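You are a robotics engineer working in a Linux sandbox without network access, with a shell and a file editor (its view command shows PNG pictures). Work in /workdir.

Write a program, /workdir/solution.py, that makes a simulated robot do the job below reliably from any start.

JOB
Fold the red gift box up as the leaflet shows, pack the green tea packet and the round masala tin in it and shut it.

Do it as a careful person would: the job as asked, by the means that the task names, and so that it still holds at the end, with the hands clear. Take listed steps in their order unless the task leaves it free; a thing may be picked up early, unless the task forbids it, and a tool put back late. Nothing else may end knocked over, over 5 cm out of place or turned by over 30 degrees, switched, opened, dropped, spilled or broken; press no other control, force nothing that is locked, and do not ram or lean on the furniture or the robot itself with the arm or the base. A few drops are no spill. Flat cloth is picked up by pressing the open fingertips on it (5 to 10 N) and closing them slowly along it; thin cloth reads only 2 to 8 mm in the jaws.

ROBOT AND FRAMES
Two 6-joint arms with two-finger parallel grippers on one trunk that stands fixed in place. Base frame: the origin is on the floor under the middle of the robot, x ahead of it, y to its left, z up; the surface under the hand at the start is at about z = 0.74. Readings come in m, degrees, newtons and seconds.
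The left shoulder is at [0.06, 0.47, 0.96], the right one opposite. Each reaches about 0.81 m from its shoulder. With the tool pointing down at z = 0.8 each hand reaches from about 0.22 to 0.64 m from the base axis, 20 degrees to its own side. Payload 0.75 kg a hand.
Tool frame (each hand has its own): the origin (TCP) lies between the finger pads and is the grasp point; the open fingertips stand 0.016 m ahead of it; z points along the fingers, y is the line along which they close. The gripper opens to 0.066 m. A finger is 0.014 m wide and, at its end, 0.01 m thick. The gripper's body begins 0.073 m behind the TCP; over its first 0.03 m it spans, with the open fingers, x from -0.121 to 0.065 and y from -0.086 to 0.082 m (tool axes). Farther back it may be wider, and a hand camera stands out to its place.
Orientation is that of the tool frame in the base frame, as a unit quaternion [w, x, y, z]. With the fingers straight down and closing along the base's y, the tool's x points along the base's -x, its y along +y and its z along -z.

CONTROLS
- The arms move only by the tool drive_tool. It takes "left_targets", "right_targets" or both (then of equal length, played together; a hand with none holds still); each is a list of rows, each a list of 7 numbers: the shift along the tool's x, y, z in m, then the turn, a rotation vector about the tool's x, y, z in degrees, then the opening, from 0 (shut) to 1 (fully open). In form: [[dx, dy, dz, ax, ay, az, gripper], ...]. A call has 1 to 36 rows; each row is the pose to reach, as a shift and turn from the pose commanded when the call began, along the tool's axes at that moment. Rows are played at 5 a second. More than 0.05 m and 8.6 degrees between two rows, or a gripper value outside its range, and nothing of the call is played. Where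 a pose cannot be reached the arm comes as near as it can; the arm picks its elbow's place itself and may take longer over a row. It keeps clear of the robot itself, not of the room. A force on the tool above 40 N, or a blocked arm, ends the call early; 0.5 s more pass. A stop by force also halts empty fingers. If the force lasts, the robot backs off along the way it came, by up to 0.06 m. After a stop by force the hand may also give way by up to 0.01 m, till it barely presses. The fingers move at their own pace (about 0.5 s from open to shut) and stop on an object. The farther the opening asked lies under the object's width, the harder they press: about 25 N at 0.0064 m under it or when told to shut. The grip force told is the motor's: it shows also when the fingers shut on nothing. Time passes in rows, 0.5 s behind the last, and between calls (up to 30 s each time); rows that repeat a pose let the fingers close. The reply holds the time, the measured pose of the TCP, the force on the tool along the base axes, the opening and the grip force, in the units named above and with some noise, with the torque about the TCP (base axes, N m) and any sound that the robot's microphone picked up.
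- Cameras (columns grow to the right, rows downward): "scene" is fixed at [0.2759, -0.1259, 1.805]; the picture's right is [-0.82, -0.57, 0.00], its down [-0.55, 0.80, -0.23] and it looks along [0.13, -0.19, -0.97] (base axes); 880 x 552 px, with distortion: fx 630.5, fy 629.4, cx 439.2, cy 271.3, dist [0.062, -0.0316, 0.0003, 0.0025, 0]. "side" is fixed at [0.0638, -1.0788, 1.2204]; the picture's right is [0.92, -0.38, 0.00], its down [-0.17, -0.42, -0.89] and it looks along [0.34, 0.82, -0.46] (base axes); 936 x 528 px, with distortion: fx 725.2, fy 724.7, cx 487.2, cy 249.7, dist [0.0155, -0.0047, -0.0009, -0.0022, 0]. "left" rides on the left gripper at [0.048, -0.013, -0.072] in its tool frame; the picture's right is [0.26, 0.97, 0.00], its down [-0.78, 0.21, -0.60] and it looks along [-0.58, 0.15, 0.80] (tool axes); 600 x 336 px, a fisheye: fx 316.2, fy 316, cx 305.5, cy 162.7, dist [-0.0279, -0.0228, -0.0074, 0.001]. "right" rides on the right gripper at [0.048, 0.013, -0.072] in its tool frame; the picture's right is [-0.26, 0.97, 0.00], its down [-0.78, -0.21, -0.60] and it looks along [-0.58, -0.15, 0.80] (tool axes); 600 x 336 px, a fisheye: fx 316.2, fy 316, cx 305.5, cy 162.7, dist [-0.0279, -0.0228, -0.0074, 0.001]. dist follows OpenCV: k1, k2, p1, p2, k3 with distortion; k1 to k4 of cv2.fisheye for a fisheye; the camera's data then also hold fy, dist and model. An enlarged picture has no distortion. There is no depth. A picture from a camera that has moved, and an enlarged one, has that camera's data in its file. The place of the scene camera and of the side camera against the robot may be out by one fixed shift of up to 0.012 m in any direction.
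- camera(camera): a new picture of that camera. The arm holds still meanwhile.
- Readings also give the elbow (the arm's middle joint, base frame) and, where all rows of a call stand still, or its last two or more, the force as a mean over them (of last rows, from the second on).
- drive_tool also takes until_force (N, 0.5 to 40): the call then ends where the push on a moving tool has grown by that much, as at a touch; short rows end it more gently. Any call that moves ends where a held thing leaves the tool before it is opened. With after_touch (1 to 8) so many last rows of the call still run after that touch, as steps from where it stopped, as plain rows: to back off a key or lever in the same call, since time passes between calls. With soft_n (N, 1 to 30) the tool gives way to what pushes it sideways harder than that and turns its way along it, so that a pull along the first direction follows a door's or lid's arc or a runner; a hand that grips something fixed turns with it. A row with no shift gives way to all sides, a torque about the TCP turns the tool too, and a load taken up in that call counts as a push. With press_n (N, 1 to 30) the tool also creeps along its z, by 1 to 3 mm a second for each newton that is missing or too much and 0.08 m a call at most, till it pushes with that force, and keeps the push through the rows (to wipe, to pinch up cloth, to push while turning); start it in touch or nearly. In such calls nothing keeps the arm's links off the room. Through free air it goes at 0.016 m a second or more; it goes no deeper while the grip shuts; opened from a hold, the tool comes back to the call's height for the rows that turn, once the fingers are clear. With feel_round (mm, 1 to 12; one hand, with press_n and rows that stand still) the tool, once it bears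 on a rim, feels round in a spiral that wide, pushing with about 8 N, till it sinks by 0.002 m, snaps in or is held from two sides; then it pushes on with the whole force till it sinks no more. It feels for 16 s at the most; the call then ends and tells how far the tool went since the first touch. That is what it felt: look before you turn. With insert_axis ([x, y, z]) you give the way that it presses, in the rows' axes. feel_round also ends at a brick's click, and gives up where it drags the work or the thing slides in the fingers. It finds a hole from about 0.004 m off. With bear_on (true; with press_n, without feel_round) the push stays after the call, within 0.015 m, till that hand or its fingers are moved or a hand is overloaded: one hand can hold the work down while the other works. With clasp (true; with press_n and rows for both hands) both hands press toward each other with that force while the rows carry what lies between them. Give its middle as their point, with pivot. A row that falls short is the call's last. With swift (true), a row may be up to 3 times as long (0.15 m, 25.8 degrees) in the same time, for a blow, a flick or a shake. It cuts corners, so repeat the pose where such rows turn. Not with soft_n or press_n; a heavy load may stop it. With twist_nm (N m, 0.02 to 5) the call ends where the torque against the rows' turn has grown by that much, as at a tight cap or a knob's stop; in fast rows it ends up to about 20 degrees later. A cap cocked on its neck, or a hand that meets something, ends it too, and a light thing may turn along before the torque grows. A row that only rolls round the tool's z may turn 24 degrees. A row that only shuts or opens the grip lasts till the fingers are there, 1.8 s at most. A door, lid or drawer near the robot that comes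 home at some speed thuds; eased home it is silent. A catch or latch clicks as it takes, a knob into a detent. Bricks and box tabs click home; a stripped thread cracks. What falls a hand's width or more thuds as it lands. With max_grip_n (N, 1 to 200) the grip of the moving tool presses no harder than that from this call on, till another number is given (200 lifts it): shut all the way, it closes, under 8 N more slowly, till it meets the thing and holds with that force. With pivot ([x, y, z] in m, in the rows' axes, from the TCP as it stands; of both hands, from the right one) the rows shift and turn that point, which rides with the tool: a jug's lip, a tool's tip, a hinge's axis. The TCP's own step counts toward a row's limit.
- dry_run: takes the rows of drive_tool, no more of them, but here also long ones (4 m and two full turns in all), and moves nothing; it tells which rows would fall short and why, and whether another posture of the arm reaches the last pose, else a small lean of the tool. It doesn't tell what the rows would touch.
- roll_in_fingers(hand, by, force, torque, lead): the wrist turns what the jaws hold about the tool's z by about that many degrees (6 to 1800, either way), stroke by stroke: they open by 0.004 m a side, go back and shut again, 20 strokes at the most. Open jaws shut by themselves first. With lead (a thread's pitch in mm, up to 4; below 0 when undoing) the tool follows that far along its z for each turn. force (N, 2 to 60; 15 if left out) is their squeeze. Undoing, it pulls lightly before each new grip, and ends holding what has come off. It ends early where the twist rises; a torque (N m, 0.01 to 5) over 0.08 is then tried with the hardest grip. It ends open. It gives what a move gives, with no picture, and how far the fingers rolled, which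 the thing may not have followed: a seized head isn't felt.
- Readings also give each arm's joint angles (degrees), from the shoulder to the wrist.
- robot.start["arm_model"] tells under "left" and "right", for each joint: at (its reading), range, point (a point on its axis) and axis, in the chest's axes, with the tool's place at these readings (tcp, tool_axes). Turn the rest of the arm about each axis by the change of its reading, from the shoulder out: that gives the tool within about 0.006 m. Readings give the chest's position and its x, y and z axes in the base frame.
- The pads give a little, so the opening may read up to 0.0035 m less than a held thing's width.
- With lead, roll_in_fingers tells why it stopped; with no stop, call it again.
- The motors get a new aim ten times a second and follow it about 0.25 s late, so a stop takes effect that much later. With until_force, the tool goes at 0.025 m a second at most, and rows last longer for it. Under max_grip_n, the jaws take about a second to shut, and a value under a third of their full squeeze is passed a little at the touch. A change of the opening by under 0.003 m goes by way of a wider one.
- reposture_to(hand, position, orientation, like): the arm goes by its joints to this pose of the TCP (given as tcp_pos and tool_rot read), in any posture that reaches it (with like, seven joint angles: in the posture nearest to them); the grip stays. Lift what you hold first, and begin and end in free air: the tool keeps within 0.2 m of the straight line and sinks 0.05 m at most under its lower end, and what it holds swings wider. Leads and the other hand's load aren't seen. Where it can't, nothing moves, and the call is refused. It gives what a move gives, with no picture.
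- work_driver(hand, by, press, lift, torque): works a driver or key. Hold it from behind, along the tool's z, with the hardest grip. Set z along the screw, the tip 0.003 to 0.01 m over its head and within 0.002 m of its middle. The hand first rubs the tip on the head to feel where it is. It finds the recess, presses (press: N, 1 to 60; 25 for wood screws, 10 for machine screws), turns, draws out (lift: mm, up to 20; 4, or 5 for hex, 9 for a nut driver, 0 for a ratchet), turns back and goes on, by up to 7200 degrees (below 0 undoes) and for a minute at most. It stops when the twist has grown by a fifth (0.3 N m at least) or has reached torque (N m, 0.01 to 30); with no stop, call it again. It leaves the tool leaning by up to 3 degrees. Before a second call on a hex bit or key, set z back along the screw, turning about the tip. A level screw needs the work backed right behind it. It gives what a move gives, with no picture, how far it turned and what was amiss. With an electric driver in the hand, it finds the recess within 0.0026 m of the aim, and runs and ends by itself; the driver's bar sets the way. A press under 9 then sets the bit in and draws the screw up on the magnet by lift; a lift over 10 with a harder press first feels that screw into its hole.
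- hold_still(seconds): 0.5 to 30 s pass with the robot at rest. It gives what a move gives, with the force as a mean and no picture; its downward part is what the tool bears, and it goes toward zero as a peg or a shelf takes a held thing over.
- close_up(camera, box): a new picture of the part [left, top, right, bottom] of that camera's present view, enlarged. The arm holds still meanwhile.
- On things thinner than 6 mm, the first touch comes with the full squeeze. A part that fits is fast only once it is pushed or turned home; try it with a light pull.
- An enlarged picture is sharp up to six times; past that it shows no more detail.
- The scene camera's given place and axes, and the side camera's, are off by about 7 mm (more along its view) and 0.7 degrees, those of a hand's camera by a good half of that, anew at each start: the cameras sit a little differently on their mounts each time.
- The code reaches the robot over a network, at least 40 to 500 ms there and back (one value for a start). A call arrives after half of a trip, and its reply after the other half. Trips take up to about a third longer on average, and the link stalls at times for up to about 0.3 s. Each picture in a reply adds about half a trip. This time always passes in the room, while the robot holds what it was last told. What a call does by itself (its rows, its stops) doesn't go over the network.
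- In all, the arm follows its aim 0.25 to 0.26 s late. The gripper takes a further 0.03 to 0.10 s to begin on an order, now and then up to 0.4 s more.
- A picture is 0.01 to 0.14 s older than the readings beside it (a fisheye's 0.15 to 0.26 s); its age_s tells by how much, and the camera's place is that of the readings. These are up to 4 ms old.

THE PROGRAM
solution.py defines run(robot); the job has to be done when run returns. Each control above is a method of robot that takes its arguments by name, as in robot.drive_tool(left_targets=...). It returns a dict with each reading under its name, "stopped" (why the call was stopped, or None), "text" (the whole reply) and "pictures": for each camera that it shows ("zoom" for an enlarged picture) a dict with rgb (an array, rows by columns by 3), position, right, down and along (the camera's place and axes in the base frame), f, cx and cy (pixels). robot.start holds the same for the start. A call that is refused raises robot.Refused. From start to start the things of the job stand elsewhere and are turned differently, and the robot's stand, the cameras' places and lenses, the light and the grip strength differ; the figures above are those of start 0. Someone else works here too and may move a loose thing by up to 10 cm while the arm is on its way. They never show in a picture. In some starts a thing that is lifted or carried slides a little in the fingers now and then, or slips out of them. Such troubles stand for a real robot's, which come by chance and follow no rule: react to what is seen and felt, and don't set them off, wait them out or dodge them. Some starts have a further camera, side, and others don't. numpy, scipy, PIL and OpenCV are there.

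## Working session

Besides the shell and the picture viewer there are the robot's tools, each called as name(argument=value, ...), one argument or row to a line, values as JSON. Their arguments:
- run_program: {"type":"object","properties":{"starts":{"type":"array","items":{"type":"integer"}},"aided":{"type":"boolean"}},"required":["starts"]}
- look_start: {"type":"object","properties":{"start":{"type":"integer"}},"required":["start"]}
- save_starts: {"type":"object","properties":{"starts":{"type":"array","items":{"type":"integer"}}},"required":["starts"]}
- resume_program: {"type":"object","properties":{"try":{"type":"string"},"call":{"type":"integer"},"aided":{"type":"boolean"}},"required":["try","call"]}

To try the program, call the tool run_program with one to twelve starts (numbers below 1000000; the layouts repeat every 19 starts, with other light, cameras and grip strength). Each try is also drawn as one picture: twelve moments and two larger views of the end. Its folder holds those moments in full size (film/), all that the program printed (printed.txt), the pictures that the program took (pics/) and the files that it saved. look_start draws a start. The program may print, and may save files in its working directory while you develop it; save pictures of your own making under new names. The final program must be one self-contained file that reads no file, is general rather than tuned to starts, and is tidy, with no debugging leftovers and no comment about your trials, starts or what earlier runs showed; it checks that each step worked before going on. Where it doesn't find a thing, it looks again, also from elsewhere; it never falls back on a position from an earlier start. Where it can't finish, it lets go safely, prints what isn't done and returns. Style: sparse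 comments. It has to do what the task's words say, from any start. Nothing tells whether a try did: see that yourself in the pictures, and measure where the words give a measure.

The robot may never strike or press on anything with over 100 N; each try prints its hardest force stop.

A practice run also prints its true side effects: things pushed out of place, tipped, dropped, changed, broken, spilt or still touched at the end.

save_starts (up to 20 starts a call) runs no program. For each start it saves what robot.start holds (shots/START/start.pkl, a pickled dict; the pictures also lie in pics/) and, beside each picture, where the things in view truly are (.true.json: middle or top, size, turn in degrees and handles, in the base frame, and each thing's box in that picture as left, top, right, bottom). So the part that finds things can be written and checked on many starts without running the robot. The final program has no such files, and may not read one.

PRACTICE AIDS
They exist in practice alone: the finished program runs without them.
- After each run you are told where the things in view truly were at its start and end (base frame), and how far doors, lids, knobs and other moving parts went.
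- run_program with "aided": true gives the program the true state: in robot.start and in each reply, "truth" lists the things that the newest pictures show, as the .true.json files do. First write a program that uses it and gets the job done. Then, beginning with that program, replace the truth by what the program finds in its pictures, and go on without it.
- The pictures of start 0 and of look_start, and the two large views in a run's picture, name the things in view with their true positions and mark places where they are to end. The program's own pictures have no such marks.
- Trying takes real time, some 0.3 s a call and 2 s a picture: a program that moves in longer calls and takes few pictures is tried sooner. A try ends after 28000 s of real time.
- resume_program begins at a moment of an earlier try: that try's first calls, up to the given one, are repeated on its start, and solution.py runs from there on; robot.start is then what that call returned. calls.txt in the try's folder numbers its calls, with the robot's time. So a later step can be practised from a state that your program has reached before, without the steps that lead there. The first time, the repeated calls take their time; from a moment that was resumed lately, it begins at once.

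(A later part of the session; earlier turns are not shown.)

```bash
cd /workdir; cat src/g_worker.py src/f_eyes.py
```

```text
def partner(hand):
    return HANDS[hand == "left"]


def between(name, low, high, step=3):
    return [{name: angle} for angle in np.arange(low, high + 0.1, step)]


def thing_corners(name, at, height=0):
    outline = np.array(THINGS[name]) * 1.1
    return to_world(at, np.vstack([np.insert(outline, 2, height + z, 1) for z in (0, 17)]))


class Worker:
    """Moves the hands about the box and keeps track of it."""

    def __init__(self, robot):
        self.robot, self.body = robot, Body(robot)
        self.arm, self.eyes = self.body.arm, Eyes(robot, self.body)
        self.room = Room(self.arm)
        self.at, self.angles, self.unsure = None, {}, []
        self.holding, self.carrying, self.packed, self.calibrated = {}, {}, {}, set()

    def angle(self, name):
        return self.angles.get(name, 0)

    def expect(self, angles, *unsure):
        """The angles that the next move should leave, and the options among which the next look is to choose."""
        self.angles.update(angles)
        self.unsure += unsure

    def wait(self, seconds=0.5):
        self.body.take(self.robot.hold_still(seconds=seconds))

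    def world(self, points, at=None):
        origin, B = place(self.at if at is None else at)
        return [(origin + B @ p / 1000, B @ R, None if g is None else g / 1000, -n * Z if np.isscalar(n) else B @ n) for p, R, g, n in points]

    def go(self, hand, points, step=0.035, limit=None, at=None):
        self.body.move(step=step, limit=limit, **{hand: self.world(points, at)})

    def box_points(self):
        return to_world(self.at, dots(self.angles))

    def obstacles(self, hand):
        other = self.arm[partner(hand)]
        p, R, joints, _ = other.links(other.aim)
        blocks = gripper(other.width * 1000)
        points = [p + np.r_[corners(blocks), blocks.mean(1)] @ R.T / 1000, np.linspace(joints[2], joints[4], 8) - 0.03 * Z, self.room.thing_points()]
        return np.vstack(points + ([] if self.at is None else [self.box_points()]))

    def travel(self, hand, goal, opening=None):
        arm, load = self.arm[hand], hand in self.carrying
        blocks = gripper(1000 * max(opening or 0, arm.width), load)
        nodes, rows = self.room.route(hand, goal, blocks, self.obstacles(hand)), []
        arm.bias = 0.3 * arm.bias
        for a, b in zip(nodes, nodes[1:]):
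            if a[4] * b[4] < 0:
                if rows:
                    self.body.play({hand: rows})
                self.body.repose(hand, b)
                rows = []
                continue
            p, R = arm.fk(np.linspace(a, b, 21))
            turn = np.degrees(np.arccos(np.clip(((R[1:] * R[:-1]).sum((1, 2)) - 1) / 2, -1, 1)))
            n = int(20 * max(np.linalg.norm(np.diff(p, axis=0), axis=1).max() / 0.04, turn.max() / 7.5) * (1.3 if load else 1)) + 1
            rows += [(q, arm.grip, 0 * Z) for q in np.linspace(a, b, n + 1)[1:]]
        rows.append((goal, arm.grip, 0 * Z))
        if opening is not None and not load:
            rows[len(rows) // 2:] = [(q, opening, push) for q, _, push in rows[len(rows) // 2:]]
        self.body.play({hand: rows}, None if load else 200)

    def travel_to(self, hand, point, flip, at=None):
        p, R, opening, _ = self.world([point], at)[0]
        self.travel(hand, self.arm[hand].ik(p, R, flip)[0], opening)

    def park(self, hand):
        arm = self.arm[hand]
        p = V(0.3, 0.42 if hand == "left" else -0.47, 1.0)
        q = arm.ik(p, rot(Z, 40 if hand == "left" else -40) @ DOWN, False)[0]
        if np.abs(q - arm.aim).max() > 0.1:
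            self.travel(hand, q)

    def withdraw(self, hand):
        """Opens the hand where it is and draws it back."""
        arm = self.arm[hand]
        p, R = arm.pose()
        if self.room.clearance(arm, arm.aim, gripper(1000 * arm.width), self.obstacles(hand))[0] > 25 and p[2] > BOARD_Z + 0.04:
            return
        opening = min(max(arm.width + 0.008, 0.024), OPEN)
        self.body.play({hand: [(arm.q + arm.offset, arm.grip, 0 * Z)] * 2})
        self.body.move(step=0.012, limit=200, **{hand: [(p + 0.002 * Z, R, g) for g in (opening / 2 + arm.width / 2, opening, opening)]})
        for away in (Z - R[:, 2], -R[:, 2], Z):
            try:
                return self.body.move(step=0.015, **{hand: [(p + 0.07 * unit(away), R)]})
            except Trouble:
                continue

    def postures(self, hand, targets, far):
        """Of random postures that aim the hand's camera at the targets from these distances, the clear ones."""
        arm, rng = self.arm[hand], np.random.default_rng(len(far))
        roll, bearing, tilt, flip = rng.random((4, len(far)))
        R = about(2, 2 * np.pi * bearing) @ about(1, np.radians(58) * tilt) @ about(2, 2 * np.pi * roll) @ DOWN
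        eye = self.eyes.mount[hand][0]
        ray = R @ unit(-eye * (0.8, 1, 1))
        p = targets - ray * far[:, None] - R @ eye
        q, room = arm.ik(p, R, flip < 0.25)
        ok = np.flatnonzero((room > 0.1) & (np.abs(q[:, 4]) > 0.35) & (p[:, 2] > 0.82) & (ray[:, 2] < -0.5))[:350]
        gap, outline = self.room.clearance(arm, q[ok], gripper(66), self.obstacles(hand)[::3])
        ok = ok[(gap > 38) & (outline[..., 2].min(-1) > 0.8)]
        return q[ok], far[ok]

    def viewpoints(self, hand, count):
        """A tour of postures, as unlike as can be, from which the hand's camera sees the blank."""
        arm, (far, aside) = self.arm[hand], np.random.default_rng(0).random((2, 3000))
        targets = to_world(self.at, V(0, 60, 0)) + aside[:, None] * 0.1 * unit((arm.shoulder - place(self.at)[0]) * (1, 1, 0))
        q, far = self.postures(hand, targets, 0.2 + 0.25 * far ** 2)
        q, chosen = q[far <= np.percentile(far, 55)] if len(q) > 40 else q, [arm.aim]
        for k in range(min(count, len(q))):
            unlike = np.linalg.norm((q[:, None] - chosen) * (3, 3, 3, 1, 1.5, 0.7), axis=-1).min(1)
            chosen.append(q[(unlike * ((q[:, 4] < 0) == (hand == "right" and k >= count - 2))).argmax()])
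        tour = [chosen.pop(0)]
        while chosen:
            tour.append(chosen.pop(np.argmin([np.abs(c - tour[-1]).max() + 9 * (c[4] * tour[-1][4] < 0) for c in chosen])))
        return tour[1:]

    def lookout(self, hand, focus, elsewhere):
        """A posture from which the hand's camera sees this point of the box and that leaves the scene camera its view."""
        arm, target = self.arm[hand], to_world(self.at, V(*focus))
        q, far = self.postures(hand, target, np.linspace(0.21, 0.42, 2500 + elsewhere)[np.random.default_rng(0).permutation(2500)])
        if not len(q):
            return arm.aim
        p, R, joints, _ = arm.links(q)
        eye, scene = to_local(self.at, p + R @ self.eyes.mount[hand][0]) - focus, self.eyes.pose("scene")[0]
        blocks = gripper(66)
        body = np.concatenate([p[:, None] + np.r_[corners(blocks), blocks.mean(1)] @ np.swapaxes(R, 1, 2) / 1000,
                               np.linspace(joints[:, 2], joints[:, 4], 12, axis=1)], 1)

        def shadow(points):
            return ((points - scene) / (points - scene)[..., 2:])[..., :2]

        hidden = (cKDTree(shadow(self.box_points())).query(shadow(body), distance_upper_bound=0.02)[0] < 1).mean(1)
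        way = np.abs((q - arm.aim) * (2, 2, 2, 1, 1, 1)).max(1) + 2 * (q[:, 4] * arm.aim[4] < 0)
        bearing = eye / np.linalg.norm(eye, axis=1)[:, None]
        behind = np.maximum(bearing[:, 1] + 0.25, 0) * (self.angle("back") > 45)
        cost = 2.5 * hidden + 6 * far + 3 * behind + 3 * np.abs(bearing[:, 2] - 0.78) + (-0.3 if elsewhere else 0.35) * way
        return q[cost.argmin()]

    def views(self, *hands, whole=False):
        self.wait()
        things = [thing_corners(name, at) for name, at in self.room.things.items()]
        things += [thing_corners(name, self.in_world(at), 2) for name, at in self.packed.items()]
        for hand in self.carrying:
            p, R = self.arm[hand].pose()
            things.append(p + corners(gripper(64, True)[-1:]) @ R.T / 1000)
        scene = self.eyes.view("scene", things=things) if whole else self.eyes.zoom(self.box_points(), things)
        return [scene] + [self.eyes.view(hand, things=things) for hand in hands]

    def in_world(self, local):
        return V(*to_world(self.at, V(*local[:2], 0))[0, :2], self.at[2] + local[2])

    def in_box(self, at):
        return V(*to_local(self.at, place(at)[0])[0, :2], at[2] - self.at[2])

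    def believe(self, fit):
        self.at, self.angles, self.unsure = fit.at, fit.angles, []

    def look(self, hand="right", focus=(0, 0, 30)):
        """Finds the box's place and angles anew: near where it was, else all round, else from elsewhere."""
        for tries in range(4):
            if tries == 2 and partner(hand) not in self.holding:
                self.park(partner(hand))
            self.travel(hand, self.lookout(hand, focus, tries // 2))
            unsure = self.unsure + [between("lid", self.angle("lid") - 10, self.angle("lid") + 10, 2)] * (self.angle("back") > 20)
            views = self.views(hand)
            fit = Fit(views, self.at, self.angles)
            fit.track(unsure, 35)
            if fit.holds():
                self.believe(fit)
                return views
            fit = Fit(self.views(whole=True) + views[1:], self.at, self.angles)
            fit.track(unsure, 130)
            if fit.holds():
                self.at = fit.at
        raise Trouble("the box doesn't look as it should")

    def glance(self, hand):
        """A last look from where the hand stands, before it touches the box."""
        views = self.views(hand)
        fit = Fit(views, self.at, self.angles)
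        fit.refine({name: 1.5 for name in self.angles}, (10, 7, 5, 3.5, 2.5, 2), slack=3)
        if not fit.holds(25):
            raise Trouble("the box has moved")
        self.believe(fit)
        return views

    def reach(self, hand, make, variants=((),)):
        """Takes the hand to the start of the best of the paths make(*variant), and gives that variant."""
        margins = np.array([self.room.margin(hand, make(*variant), self.at[None], tall_points(self.angles))[0] for variant in variants])
        merit = np.minimum(margins, 12) - 0.2 * np.arange(len(variants))[:, None] - 2.0 * ((self.arm[hand].aim[4] < 0) != V(0, 1))
        k, flip = np.unravel_index((merit - 99 * (margins < 0)).argmax(), merit.shape)
        if margins[k, flip] < -1:
            raise Trouble("the %s hand doesn't reach the box" % hand)
        self.travel_to(hand, key_poses(make(*variants[k]))[0], flip)
        self.glance(hand)
        self.go(hand, key_poses(make(*variants[k]))[:1])
        self.body.settle(hand, tol=0.0012)
        return variants[k]

    def enter(self, hand, make, *variants, step=0.012):
        """Reaches the best path, follows it to the box, and gives the path."""
        path = make(*self.reach(hand, make, variants or ((),)))
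        self.go(hand, path["enter"][1:], step)
        return path

    def hold(self, hand, make, *variants):
        if hand not in self.holding:
            path = self.enter(hand, make, *variants)
            self.body.settle(hand, tol=0.0015, tries=1 + (make is pin_path))
            self.holding[hand] = self.world(path["leave"])
            self.go(hand, path["hold"], 0.004)

    def let_go(self):
        for hand in list(self.holding):
            self.body.move(step=0.015, **{hand: self.holding.pop(hand)})
            self.park(hand)

    def slide(self, hand, handle, flip, way):
        path = handle_path(handle)
        self.travel_to(hand, path["enter"][0], flip)
        self.glance(hand)
        way = way + (self.at - way[0]) * np.linspace(1, 0, len(way))[:, None]
        self.go(hand, path["enter"][:1])
        self.body.settle(hand, tol=0.0015)
        self.go(hand, path["enter"][1:], 0.012)
        self.go(hand, path["hold"], 0.004, 15)
        grip = raised(path["hold"][-1], 2) if has_handle(self.angles) else path["hold"][-1]
        count = int(distance(way[1:], way[:-1]).sum() / 13) + 2
        rows = np.array([np.interp(np.linspace(0, 1, count), np.linspace(0, 1, len(way)), column) for column in way.T]).T
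        points = [self.world([grip], at)[0] for at in rows]
        # A pressed blank drags on the board, and the arm must lead by that force.
        points = [(*b[:3], b[3] - 0.3 * b[3][2] * unit(b[0] - a[0])) for a, b in zip(points, points[1:])]
        try:
            self.body.move(**{hand: points + points[-1:]})
        finally:
            p, R = self.arm[hand].pose()
            self.at = min(rows, key=lambda at: sum(np.linalg.norm(a - b) * w for a, b, w in zip(self.world([grip], at)[0], (p, R), (1, 0.1))))
        self.go(hand, path["leave"], 0.015, 200)
        if hand == "left":
            self.park(hand)
        self.look()

    def plan(self, teams, near):
        self.check_things()
        return plan_station(self.room, self.at, self.angles, teams, near)

    def bring(self, teams, near=None):
        """Slides the box to where one of the teams of hands can do its work, and tells which."""
        for slides in range(5):
            margins = [team_margin(self.room, team, self.at[None], self.angles)[0] for team in teams]
            if max(margins) > (0.5 if slides or self.holding else 3) and self.room.standing(self.at[None], self.angles, 12)[0] > -15:
                return int(np.argmax(margins))
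            if self.holding:
                self.let_go()
                self.look()
            team, slide = self.plan(teams, near)
            if slide is None:
                return team
            self.slide(*slide)
        raise Trouble("the box doesn't stay where it is slid")

    def find_blank(self):
        self.wait()
        view = self.eyes.view("scene")
        fit = Fit([view], red_middle(view) * (1, 1, 0), {})
        fit.search(130, 180, 13)
        fit.search(15, 6, 5)
        fit.refine({})
        if not fit.holds(100):
            raise Trouble("the flat box is not in sight")
        self.believe(fit)
        return view

    def find_thing(self, name):
        """Looks all over the board and round it, first by the scene camera and then by the hands' cameras."""
        self.room.things.pop(name, None)
        for camera in ("scene", *HANDS):
            for hand in set(HANDS) - set(self.holding):
                self.park(hand)
            self.wait()
            view = self.eyes.view(camera)
            for _ in range(3 if camera == "scene" else 1):
                at, score = find_thing(view, name, self.room.board, 480)
                view.hide(thing_corners(name, at))
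                if camera == "scene":
                    at, score = find_thing(self.eyes.zoom(to_world(at, V((-60, -60, 17), (60, 60, 17)))), name, at, 24)
                if score > 0.45:
                    self.room.things[name] = at
                    return
        raise Trouble("the %s is not in sight" % name)

    def check_things(self):
        """Sees whether the loose things still lie where they did."""
        view = self.eyes.view("scene") if self.room.things else None
        for name, near in list(self.room.things.items()):
            at, score = find_thing(view, name, near, 120)
            if score > 0.4:
                self.room.things[name] = at
            elif view.sample(view.free, to_world(near, V(0, 0, 17)))[0] > 0.5:
                self.find_thing(name)

    def calibrate(self, hand):
        """Learns the hand's joint offsets and its camera's place from views of the flat blank."""
        eyes = self.eyes
        self.park(partner(hand))
        self.park(hand)
        self.find_blank()
        first, good = len(eyes.sightings), 0
        eyes.places.append(self.at)
        eyes.sight("scene", eyes.zoom(self.box_points()))
        for q in self.viewpoints(hand, 15 if hand == "right" else 11):
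            self.travel(hand, q, OPEN)
            self.wait()
            if eyes.sight(hand, eyes.view(hand)):
                good += 1
                if good in (1, 3):
                    eyes.adjust()
        eyes.adjust()
        self.park(hand)
        view = self.find_blank()
        if good < 5 or distance(self.at, eyes.places[-1]) > 5:
            del eyes.sightings[first:]
            eyes.adjust()
        else:
            self.calibrated.add(hand)
        self.room.board = find_board(view, self.room.board)


class Eyes:
    """The cameras, with their places and the arms' joint offsets learned from views of the flat blank."""

    def __init__(self, robot, body):
        self.robot, self.body, self.scene = robot, body, robot.start["pictures"]["scene"]
        self.grey = {name: balance(picture["rgb"]) for name, picture in robot.start["pictures"].items()}
        self.fix = {name: np.zeros(6) for name in (*HANDS, "scene")}
        self.mount, self.sightings, self.places = {}, [], []
        for hand in HANDS:
            (p, R), (eye, C) = body.arm[hand].told, given_pose(robot.start["pictures"][hand])
            self.mount[hand] = (eye - p) @ R, R.T @ C

    def pose(self, camera, q=None, picture=None):
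        fix = self.fix[camera]
        if camera == "scene":
            eye, C = given_pose(picture or self.scene)
            return eye + fix[:3], exp(fix[3:]) @ C
        arm, (eye, C) = self.body.arm[camera], self.mount[camera]
        p, R = arm.fk((arm.q if q is None else q) + arm.offset)
        return p + R @ (eye + fix[:3]), R @ exp(fix[3:]) @ C

    def view(self, camera, picture=None, things=()):
        """A view in which the arms and the things, given as sets of points, are left out."""
        picture = picture or self.robot.camera(camera=camera)["pictures"][camera]
        view = View(picture, *self.pose(camera, picture=picture), self.grey[camera], (1.5, 0.2) if camera == "scene" else (0.7, 0.25))
        parts = list(things)
        for hand, arm in self.body.arm.items():
            p, R, joints, _ = arm.links(arm.q + arm.offset)
            if hand != camera:
                parts += list(p + corners(gripper(arm.width * 1000)).reshape(-1, 8, 3) @ R.T / 1000)
            if camera == "scene":
                ball = 0.035 * np.r_[np.eye(3), -np.eye(3)]
                parts += [np.r_[a + ball, b + ball] for a, b in (joints[1:3], joints[[2, 4]])]
        for part in parts:
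            if ((part - view.eye) @ view.R[:, 2]).min() > 0.02:
                view.hide(part)
        view.done_hiding()
        return view

    def zoom(self, points, things=()):
        """The scene camera's view, enlarged to these points."""
        whole = View({**self.scene, "rgb": self.scene["rgb"][:4, :4]}, *self.pose("scene"), self.grey["scene"], None)
        uv, size = whole.pixels(points), V(*self.scene["rgb"].shape[1::-1])
        half = size * np.clip(((np.ptp(uv, axis=0) + 50) / size).max(), 0.2, 1) / 2
        middle = np.clip((uv.min(0) + uv.max(0)) / 2, half, size - half)
        box = [int(v) for v in (*(middle - half), *(middle + half))]
        return self.view("scene", self.robot.close_up(camera="scene", box=box)["pictures"]["zoom"], things)

    def sight(self, camera, view):
        """Records where the camera stands against the flat blank at its latest place, if that shows well enough."""
        view.slack = (15, 3)
        fit = Fit([view], self.places[-1], {})
        fit.search(48, 9, 8)
        fit.refine({}, (14, 10, 7, 5, 3.5, 2.5, 2, 2), slack=0.001)
        if not fit.holds():
            return False
        origin, B = place(fit.at)
        origin, B = origin + B @ fit.drift[0, :3] / 1000, B @ exp(np.radians(fit.drift[0, 3:]))
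        spread = 3 * fit.doubt[3:, 3:] + np.diag(np.repeat((0.3, 0.1) if camera == "scene" else (0.8, 0.2), 3) ** 2)
        q = None if camera == "scene" else self.body.arm[camera].q
        turn = view.R.T @ self.pose(camera, q)[1]
        self.sightings.append((len(self.places) - 1, camera, q, (view.eye - origin) @ B, B.T @ view.R @ turn, np.linalg.inv(np.linalg.cholesky(spread))))
        return True

    def adjust(self):
        """Fits the blank's places, the cameras' places and the joint offsets to all sightings."""
        arms, places = self.body.arm, np.array(self.places)
        prior = np.r_[np.tile(np.r_[np.radians([1, 1.5, 1.5, 2.5, 2.5, 2.5]), [0.003] * 3, np.radians([0.3] * 3)], 2), [0.009] * 3, np.radians([0.5] * 3)]

        def apply(x):
            for k, hand in enumerate(HANDS):
                arms[hand].offset, self.fix[hand] = (x[:30] * prior)[12 * k:12 * k + 12].reshape(2, 6)
            self.fix["scene"] = x[24:30] * prior[24:]
            return places + x[30:].reshape(-1, 3) * (0.01, 0.01, 1)

        def residuals(x):
            origin, B = place(apply(x))
            rows = [x[:30], 0.01 * x[30:]]
            for k, camera, q, eye, C, weight in self.sightings:
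                p, R = self.pose(camera, q)
                r = weight @ np.r_[(p - R @ C.T @ eye - origin[k]) @ B[k] * 1000, np.degrees(log(B[k].T @ R @ C.T))]
                rows.append(r / (1 + r @ r / 40) ** 0.25)
            return np.concatenate(rows)

        before = {hand: arm.offset for hand, arm in arms.items()}
        start = np.r_[np.concatenate([np.r_[arms[h].offset, self.fix[h]] for h in HANDS] + [self.fix["scene"]]) / prior, 0 * places.ravel()]
        self.places = list(apply(least_squares(residuals, start, ftol=1e-4).x))
        for hand, arm in arms.items():
            arm.aim = arm.aim + arm.offset - before[hand]
```

```bash
cd /workdir; cat src/h_job.py
```

```text
WORK = V(0.39, -0.14)


def side_options(s, outers, bends, share):
    return [{("outer", s): outer, ("rim", s): share * bend, ("inner", s): (1 - share) * bend} for outer in outers for bend in bends]


def side_team(s, ears, roll, holder):
    paths = [inner_flap(s).path(), back_ear_path(s), front_ear_path(s)] * ears + [raise_side_path(s, 0, 17), roll_side_path(s)] * roll
    return [("right", [path]) for path in paths] + [("left", [holder(-s)])]


class Job(Worker):
    """Each step tells True if its work is done; else it makes one move toward that and looks at the outcome."""

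    def get_ready(self, hand):
        if hand in self.calibrated:
            return True
        if self.room.board is None:
            view = self.eyes.view("scene", self.eyes.scene)
            self.room.board = find_board(view, red_middle(view))
            for name, arm in self.arm.items():
                self.body.repose(name, arm.aim)
        self.calibrate(hand)

    def clear_place(self):
        for name in THINGS:
            if name not in self.room.things and not self.carrying:
                self.find_thing(name)
        near = [name for name, at in self.room.things.items() if np.linalg.norm(at[:2] - WORK) < 0.225]
        if not near and not self.carrying:
            return True
        self.set_aside(near[0] if near else None)

    def lift_flap(self, flaps, angle, top, hold=0):
        flap, = self.reach("right", Flap.path, [(flap,) for flap in flaps])
        arm, length, flat = self.arm["right"], flap.length, angle < 4
        inset, lean, push = min(9, (66 - length * cosd(angle)) / 2 + 1), -2 if flat else -0.5, 19
        self.go("right", [flap.pose(inset, lean, 66, up=9)], 0.02)
        self.body.settle("right")
        self.go("right", [flap.pose(inset, lean, 66, n, up) for n, up in ((0, 2), (push / 3, 0.5), (push, 0), (push, 0))], 0.004)
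        # The tool rocks till the pinning finger bears most of a load that the squeeze can't make slip.
        for k in range(10):
            pinned = k > 0 and arm.torque @ place(self.at)[1] @ flap.axis < -0.05
            if pinned and arm.force[2] > 19:
                break
            lean, push = lean + 0.25 * (not pinned), min(push + 0.7 * (22 - arm.force[2]) * (k > 0), 34)
            self.go("right", [flap.pose(inset, lean, 66, push)])
        self.go("right", [flap.pose(inset, lean, 66, push, 0, length * cosd(angle) + inset - 10)] * 6, limit=9)
        inset = np.clip(1000 * arm.width + 1.5 - length * cosd(angle), 0, 14)

        def edge(a):
            return V(inset + 10 + length * cosd(a), length * sind(a) - 1)

        up, rows = edge(angle) @ (-sind(lean), cosd(lean)), []
        for e in map(edge, np.arange(angle, top, 1.35 if flat else 2.4)):
            lean, width = np.degrees(np.arctan2(e[1], e[0]) - np.arcsin(up / np.linalg.norm(e))), np.sqrt(e @ e - up * up) - 10
            rows.append(flap.pose(inset, lean, width, push, 0, max(width - 11, 0)))
            if lean > flap.lean:
                break
        self.go("right", rows)
        if hold:
            self.wait(hold)
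        free = [flap.pose(inset, lean, *w) for w in ((width, 5), (width / 2 + 33, 5), (66, 5), (66, 0, 5), (66, 0, 10))]
        self.go("right", free + [backed(free[-1], 20), backed(free[-1], 40)], limit=200)

    def raise_front(self):
        angle = self.angle("front")
        if angle > 81:
            return True

        def ways(whole):
            return [(x, sign, angle, whole) for x in (40, -40) for sign in (1, -1)]

        def team(whole):
            return [("right", [front_wall_path(*way) for way in ways(whole)])]

        if angle < 26:
            self.bring([[("right", [flap.path() for flap in front_flaps()])] + team(False)])
            self.lift_flap(front_flaps(), angle, 48 if angle < 8 else 80, 1)
            self.expect({"front": angle + 15}, between("front", 0, 60))
        else:
            whole = bool(has_handle(self.angles) or team_margin(self.room, team(True), self.at[None], self.angles)[0] > 3)
            self.bring([team(whole)], (0.35, -0.15, -104) if whole else None)
            path = self.enter("right", front_wall_path, *ways(whole))
            self.expect({"front": 86 if whole else 62}, between("front", 0, 100))
            self.go("right", path["shut"] + path["bend"], 0.008)
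            self.wait(5)
            self.go("right", path["ease"] + path["leave"], 0.02)
        self.look(focus=(0, -40, 20))

    def raise_back(self):
        """The back wall has no free edge, so one of its ears is lifted and used as a handle."""
        wall = self.angle("back")
        if wall > 80:
            return True
        ears = {s: self.angle(("back ear", s)) for s in (1, -1)}
        sides = [s for s in ears if ears[s] > 10 and wall < 20] or list(ears)
        teams = [[("right", [back_wall_path(s, wall, max(ears[s], 32 * (wall < 20)))])]
                 + [("right", [flap.path() for flap in ear_flaps(s)])] * bool(wall < 20 and ears[s] < 26) for s in sides]
        s = sides[self.bring(teams, (0.35, -0.15, -104))]
        ear = "back ear", s
        if wall < 20 and ears[s] < 26:
            self.lift_flap(ear_flaps(s), ears[s], 30 if ears[s] < 5 else 70)
            self.expect({ear: ears[s] + 15}, between(ear, 0, 60))
        else:
            path = self.enter("right", back_wall_path, (s, wall, ears[s]))
            self.expect({"back": 85, ear: 0}, between("back", 0, 100, 2), between(ear, -24, 60, 4))
            self.go("right", path["shut"], 0.004)
            self.body.move(turn=5, right=self.world(path["bend"]))
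            self.wait(6)
            self.go("right", path["ease"] + path["leave"])
        self.look(focus=(60 * s, 50, 30))

    def bend(self, s):
        return self.angle(("rim", s)) + self.angle(("inner", s))

    def to_side(self, s, ears=True):
        """Side 1 gets its ears first and is rolled last; the left hand holds the box from the other side."""
        holder = pin_path if self.angle(("outer", -s)) < 10 else clamp_path
        self.bring([side_team(s, ears, s < 0 or not ears, holder)], (0.37, -0.14, -98) if s > 0 else (0.39, -0.14, 85))
        return holder

    def crease_side(self, s):
        bend = self.bend(s)
        if bend > 13:
            return True
        self.let_go()
        self.to_side(s)
        self.lift_flap([inner_flap(s)], bend, 44 if bend < 4 else 70, hold=2)
        self.expect({("rim", s): 4, ("inner", s): 12}, side_options(s, [0], range(0, 49, 3), 0.28))
        self.look(focus=(150 * s, 0, 10))

    def fold_ear(self, wall, s):
        ear = wall + " ear", s
        if self.angle(ear) > 79:
            return True
        self.hold("left", self.to_side(s), (-s,))
        path = self.enter("right", *((back_ear_path, (s,)) if wall == "back" else (front_ear_path, (s, self.angle(ear) - 4))), step=0.015)
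        self.expect({ear: 87}, between(wall, 68, 100, 2), between(ear, -9, 111))
        self.go("right", path.get("shut", []) + path["bend"], 0.008)
        self.wait(5)
        self.go("right", path["ease"] + path["leave"], 0.015)
        self.look(focus=(70 * s, 0, 30))

    def roll_side(self, s):
        outer, bend = self.angle(("outer", s)), self.bend(s)
        if outer > 85 and bend > 165:
            return True
        self.hold("left", self.to_side(s, ears=False), (-s,))
        options = side_options(s, range(0, 101, 8), range(15, 160, 12), 0.5) + side_options(s, (87, 90, 93), [180], 0.5)
        if bend < 55:
            path = self.enter("right", raise_side_path, (s, outer, bend))
            self.body.settle("right")
            self.expect({("outer", s): 51, ("rim", s): 42, ("inner", s): 32}, options)
            self.go("right", path["raise"], 0.006)
            self.wait(2)
            self.go("right", path["ease"], 0.015)
            self.go("right", path["crease"], 0.006)
            self.go("right", path["leave"], 0.012)
        else:
            path, top = self.enter("right", roll_side_path, (s,)), press_side_path(s)
            self.expect({(name, s): 90 for name in ("outer", "rim", "inner", "front ear", "back ear")}, options)
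            self.go("right", path["roll"], 0.006)
            self.go("right", path["squeeze"], limit=22)
            self.go("right", path["leave"] + top["enter"][:1] * 3 + top["enter"][1:], 0.02, 200)
            self.body.settle("right", tol=0.001)
            self.go("right", top["press"], 0.003)
            self.go("right", top["leave"], 0.012)
        self.look(focus=(85 * s, 0, 40))

    def grasps(self, name, leans):
        """Per hand that reaches the thing, its best way to pick it up: (hand, turn, lean, flip), the best first."""
        found, points = [], np.vstack([self.box_points()[::2], self.room.thing_points(name)])
        for hand in HANDS:
            ways = [(min(margin, 14) - 0.2 * abs(lean - leans[0]) - 4 * flip + 9 * (hand in self.calibrated), hand, turn, lean, flip)
                    for lean in leans for turn in range(0, 360, 30 if name == TIN else 180)
                    for flip, margin in enumerate(self.room.margin(hand, pick_path(name, turn, lean), self.room.things[name][None], points=points)[0]) if margin > 1]
            found += [max(ways)] if ways else []
        return [way[1:] for way in sorted(found, reverse=True)]

    def has(self, hand, name):
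        return abs(1000 * self.arm[hand].width - (54.5 if name == TIN else 50.5)) < 5

    def pick(self, name, hand, turn, lean, flip):
        path, near = pick_path(name, turn, lean), self.room.things[name]
        self.travel_to(hand, path["enter"][0], flip, near)
        self.wait()
        at, score = find_thing(self.eyes.view(hand), name, near, 42)
        at[2] = near[2] + (at[2] - near[2] + 90) % 180 - 90 if name == TEA else near[2]
        if score < 0.4:
            return self.find_thing(name)
        self.room.things[name] = at
        if distance(at, near) > 20:
            return
        self.go(hand, path["enter"][:2], 0.02, at=at)
        self.body.settle(hand, tol=0.001)
        self.go(hand, path["enter"][2:] * 2, 0.008, at=at)
        self.go(hand, opened(path["enter"][-1], 30, *[0] * 6), limit=16, at=at)
        del self.room.things[name]
        self.carrying[hand] = name, turn, lean
        self.go(hand, [opened(point, 0)[0] for point in path["leave"]], 0.015, at=at)
        self.check_load()

    def check_load(self):
        for hand, (name, _, _) in list(self.carrying.items()):
            if not self.has(hand, name):
                del self.carrying[hand]
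                raise Trouble("the %s is not in the hand" % name)

    def set_down(self, hand, path, at=None):
        above, near, end = path["enter"]
        self.go(hand, opened(above, 0) + opened(near, 0), 0.012, at=at)
        self.body.settle(hand, tol=0.001)
        self.go(hand, opened(end, 0, 0), 0.005, at=at)
        del self.carrying[hand]
        self.go(hand, [end] * 4 + path["leave"], 0.012, 200, at)

    def get_at(self, name):
        """Rakes a thing in that lies too far out, or else slides the box away from it."""
        at, points = self.room.things[name], np.vstack([self.box_points()[::2], self.room.thing_points(name)])
        hand = min(HANDS, key=lambda hand: np.linalg.norm((at - self.arm[hand].shoulder)[:2]))
        out = (at - self.arm[hand].shoulder)[:2]
        for aside in (0, 20, -20, 40, -40) if np.linalg.norm(out) > 0.57 else ():
            ground = V(*at[:2], np.degrees(np.arctan2(out[1], out[0])) + aside)
            length = np.clip(1000 * (np.linalg.norm(out) - 0.55) / cosd(aside), 35, 110)
            extent, end = to_local(ground, thing_corners(name, at))[:, 0].max(), to_world(ground, -length * X)
            for path in (rake_path(extent, length, lean) for lean in (30, 40, 50)):
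                if self.room.off_board(end) < -28 and self.room.margin(hand, path, ground[None], points=points)[0, 0] > 1:
                    self.travel_to(hand, path["enter"][0], False, ground)
                    self.body.settle(hand, tol=0.0015)
                    self.go(hand, path["enter"] + path["pull"] + path["leave"], 0.008, at=ground)
                    return self.find_thing(name)
        slide = self.plan([[]], self.at + 0.15 * unit((self.at - at) * (1, 1, 0)))[1]
        if slide is None:
            raise Trouble("no hand reaches the %s" % name)
        self.slide(*slide)

    def set_aside(self, name):
        """Lays the thing, or the one in a hand, on a free part of the board from where it can be packed."""
        if not self.carrying:
            grasps = self.grasps(name, (15, 0, 30, 40))
            if not grasps:
                return self.get_at(name)
            self.pick(name, *grasps[0])
        for hand, (name, turn, lean) in list(self.carrying.items()):
            grid = np.stack(np.meshgrid(np.arange(-375, 376, 30), np.arange(-165, 166, 33), 0), -1).reshape(-1, 3)
            spots, points = to_world(self.room.board, grid)[:, :2], np.vstack([self.box_points()[::3], self.room.thing_points()])
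            free = cKDTree(points[:, :2]).query(spots)[0]
            sight = np.linspace(np.insert(spots, 2, BOARD_Z, 1), self.eyes.pose("scene")[0], 40, axis=1)[:, 1:]
            spots = np.array([(*spot, yaw) for spot in spots[(free > 0.072) & (self.room.open_air(sight) > 20)] for yaw in range(0, 360, 30)])
            path, flip = pick_path(name, turn, lean), int(self.arm[hand].aim[4] < 0)
            margin = self.room.margin(hand, path, spots, points=points)[:, flip]
            box_at_work = [(*(WORK + 0.13 * V(cosd(a), sind(a))), z) for a in range(0, 360, 30) for z in (0.8, 0.89, 0.97)]
            points = np.vstack([box_at_work, self.room.thing_points()])
            later = np.max([self.room.margin(hand, pick_path(name, t, LEAN[name]), spots, points=points).max(-1) for t in (0, 180)], 0)
            margin = np.minimum(margin, later)
            if margin.max() < 2:
                raise Trouble("there is no free place for the %s" % name)
            spot = spots[(np.minimum(margin, 10) + 120 * np.minimum(np.linalg.norm(spots[:, :2] - WORK, axis=1), 0.42) - 99 * (margin < 2)).argmax()]
            self.travel_to(hand, path["enter"][0], flip, spot)
            self.check_load()
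            self.set_down(hand, path, spot)
            self.room.things[name] = spot
            self.park(hand)
            self.check_things()

    def find_packed(self, name, views, near):
        at, score = max((find_thing(view, name, self.in_world(near), 54, 2) for view in views), key=lambda found: found[1])
        if score > 0.35 and (np.abs(self.in_box(at)[:2]) < (62, 36)).all():
            self.packed[name] = self.in_box(at)
        else:
            self.packed.pop(name, None)

    def pack(self, name):
        if name in self.packed:
            return True
        self.let_go()
        s = -1 if TIN in self.packed and self.packed[TIN][0] < 0 else 1
        middle = berth(name, s)

        def team(hand):
            return [(hand, [path]) for path in [pack_path(name, middle)] + [nudge_path(s, *middle[:2])] * (name == TIN)]

        if self.carrying and team_margin(self.room, team(*self.carrying), self.at[None], self.angles)[0] < 0:
            return self.set_aside(name)
        if not self.carrying:
            if name not in self.room.things:
                self.find_thing(name)
                if (np.abs(self.in_box(self.room.things[name])[:2]) < (62, 36)).all():
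                    self.packed[name] = self.in_box(self.room.things.pop(name))
                    return None
            hands = [grasp[0] for grasp in self.grasps(name, [LEAN[name]])]
            if not hands:
                return self.set_aside(name)
            hand = hands[self.bring([team(hand) for hand in hands])]
            self.park(partner(hand))
            for grasp in self.grasps(name, [LEAN[name]]):
                if grasp[0] == hand:
                    self.pick(name, *grasp)
        for hand in list(self.carrying):
            self.reach(hand, pack_path, [(name, middle)])
            self.check_load()
            at, score = find_thing(self.eyes.view(hand), name, self.in_world(middle), 18, 88)
            slip = (self.in_box(at) - middle)[:2] * (score > 0.4)
            self.set_down(hand, pack_path(name, middle[:2] - slip * (0, 1)))
            self.find_packed(name, self.look(hand, (0, 0, 0)), middle)

    def make_room(self):
        """Pushes the tin to one side of the box, so that the packet can lie beside it."""
        if TEA in self.packed or TIN not in self.packed or abs(self.packed[TIN][0]) > 35:
            return True
        x, y, _ = self.packed[TIN]
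        variant = -1 if x < 0 else 1, x, np.clip(y, -10, 18)
        hand = HANDS[self.bring([[(hand, [nudge_path(*variant)])] for hand in HANDS])]
        self.park(partner(hand))
        path = self.enter(hand, nudge_path, variant)
        self.go(hand, path["push"], 0.004)
        self.go(hand, path["leave"], 0.012)
        self.find_packed(TIN, self.look(hand, (0, 0, 0)), V(40 * variant[0], y, 0))

    def fold_wing(self, s):
        wing = "wing", s
        if self.angle(wing) > 85:
            return True

        def sweep():
            return wing_path(s, lid_offset(self.angles, 112))

        hand = HANDS[self.bring([[(hand, [sweep()]), (partner(hand), [clamp_path(-s)])] for hand in HANDS])]
        self.park(hand)
        self.hold(partner(hand), clamp_path, (-s,))
        path = self.enter(hand, sweep, step=0.015)
        self.expect({wing: 91}, between(wing, -9, 120))
        self.go(hand, path["bend"], 0.008)
        self.wait(5)
        self.go(hand, path["ease"] + path["leave"], 0.012)
        self.let_go()
        self.look(hand, (40 * s, 40, 100))

    def lid_paths(self, *makes):
        return [[("right", [make(sign, self.angle("back"), self.angle("lid")) for sign in (1, -1)]) for make in makes]]

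    def on_lid(self, make):
        return self.enter("right", lambda sign: make(sign, self.angle("back"), self.angle("lid"), self.angle("tuck")), (1,), (-1,))

    def fold_tuck(self):
        if self.angle("tuck") > 38:
            return True
        self.park("left")
        self.bring(self.lid_paths(tuck_path, shut_path), (0.41, -0.14, -88))
        path = self.on_lid(tuck_path)
        self.expect({"tuck": 47}, between("tuck", -6, 90))
        self.go("right", path["shut"] + path["bend"])
        self.wait(4)
        self.go("right", path["ease"] + path["leave"])
        self.look(focus=(0, 30, 110))

    def shut_lid(self):
        if self.angle("back") + self.angle("lid") > 176:
            return True
        self.bring(self.lid_paths(shut_path), (0.41, -0.14, -88))
        path = self.on_lid(shut_path)
        self.expect({"lid": 90, "tuck": 90, "back": 90}, between("lid", -9, 96), between("tuck", 30, 130, 5))
        self.go("right", path["fold"], 0.005)
        self.body.settle("right", tol=0.0015)
        self.go("right", path["carry"], 0.012)
        self.go("right", path["press"], 0.012)
        self.wait(4)
        self.go("right", path["leave"], 0.01)
        self.look(focus=(0, 0, 50))

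    def hands_off(self):
        for hand in sorted(set(HANDS) - set(self.carrying), key=lambda hand: hand in self.holding):
            try:
                self.let_go() if hand in self.holding else self.withdraw(hand)
            except (Trouble, self.robot.Refused):
                self.holding.pop(hand, None)

    def achieve(self, step, *args, moves=10):
        """Repeats a step till its work is done. After trouble the hands let go and the box is looked at anew."""
        lost, reason = False, "it didn't come out right"
        for _ in range(moves):
            try:
                if lost and self.calibrated:
                    self.look("left" if "right" in self.carrying else "right")
                    self.check_load()
                lost = False
                if step(*args):
                    return
            except (Trouble, self.robot.Refused) as trouble:
                lost, reason = True, str(trouble)
                self.hands_off()
        raise Trouble(reason)

    def steps(self):
        return [
            ("finding the box and the things", self.get_ready, "right"),
            ("clearing a place", self.clear_place),
            ("laying the blank in reach", self.get_ready, "left"),
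            ("the front wall", self.raise_front),
            ("the back wall", self.raise_back),
            *[step for s in (1, -1) for step in (("creasing a side", self.crease_side, s), ("a back ear", self.fold_ear, "back", s), ("a front ear", self.fold_ear, "front", s))],
            ("the left side wall", self.roll_side, -1),
            ("the right side wall", self.roll_side, 1),
            ("packing the tin", self.pack, TIN),
            ("making room for the tea", self.make_room),
            ("packing the tea", self.pack, TEA),
            ("the left wing", self.fold_wing, -1),
            ("the right wing", self.fold_wing, 1),
            ("the tuck flap", self.fold_tuck),
            ("shutting the lid", self.shut_lid),
        ]

    def finish(self):
        self.hands_off()
        for move in [lambda: self.set_aside(None)] * bool(self.carrying) + [lambda: self.park("left"), lambda: self.park("right")]:
            try:
                move()
            except (Trouble, self.robot.Refused) as trouble:
                print("While clearing away:", trouble)

    def work(self, first=0):
        steps = self.steps()
        for k, (_, step, *args) in list(enumerate(steps))[first:]:
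            try:
                self.achieve(step, *args)
            except Trouble as trouble:
                print("Stopped: %s. Not done: %s." % (trouble, ", ".join(dict.fromkeys(step[0] for step in steps[k:]))))
                break
        self.finish()
```

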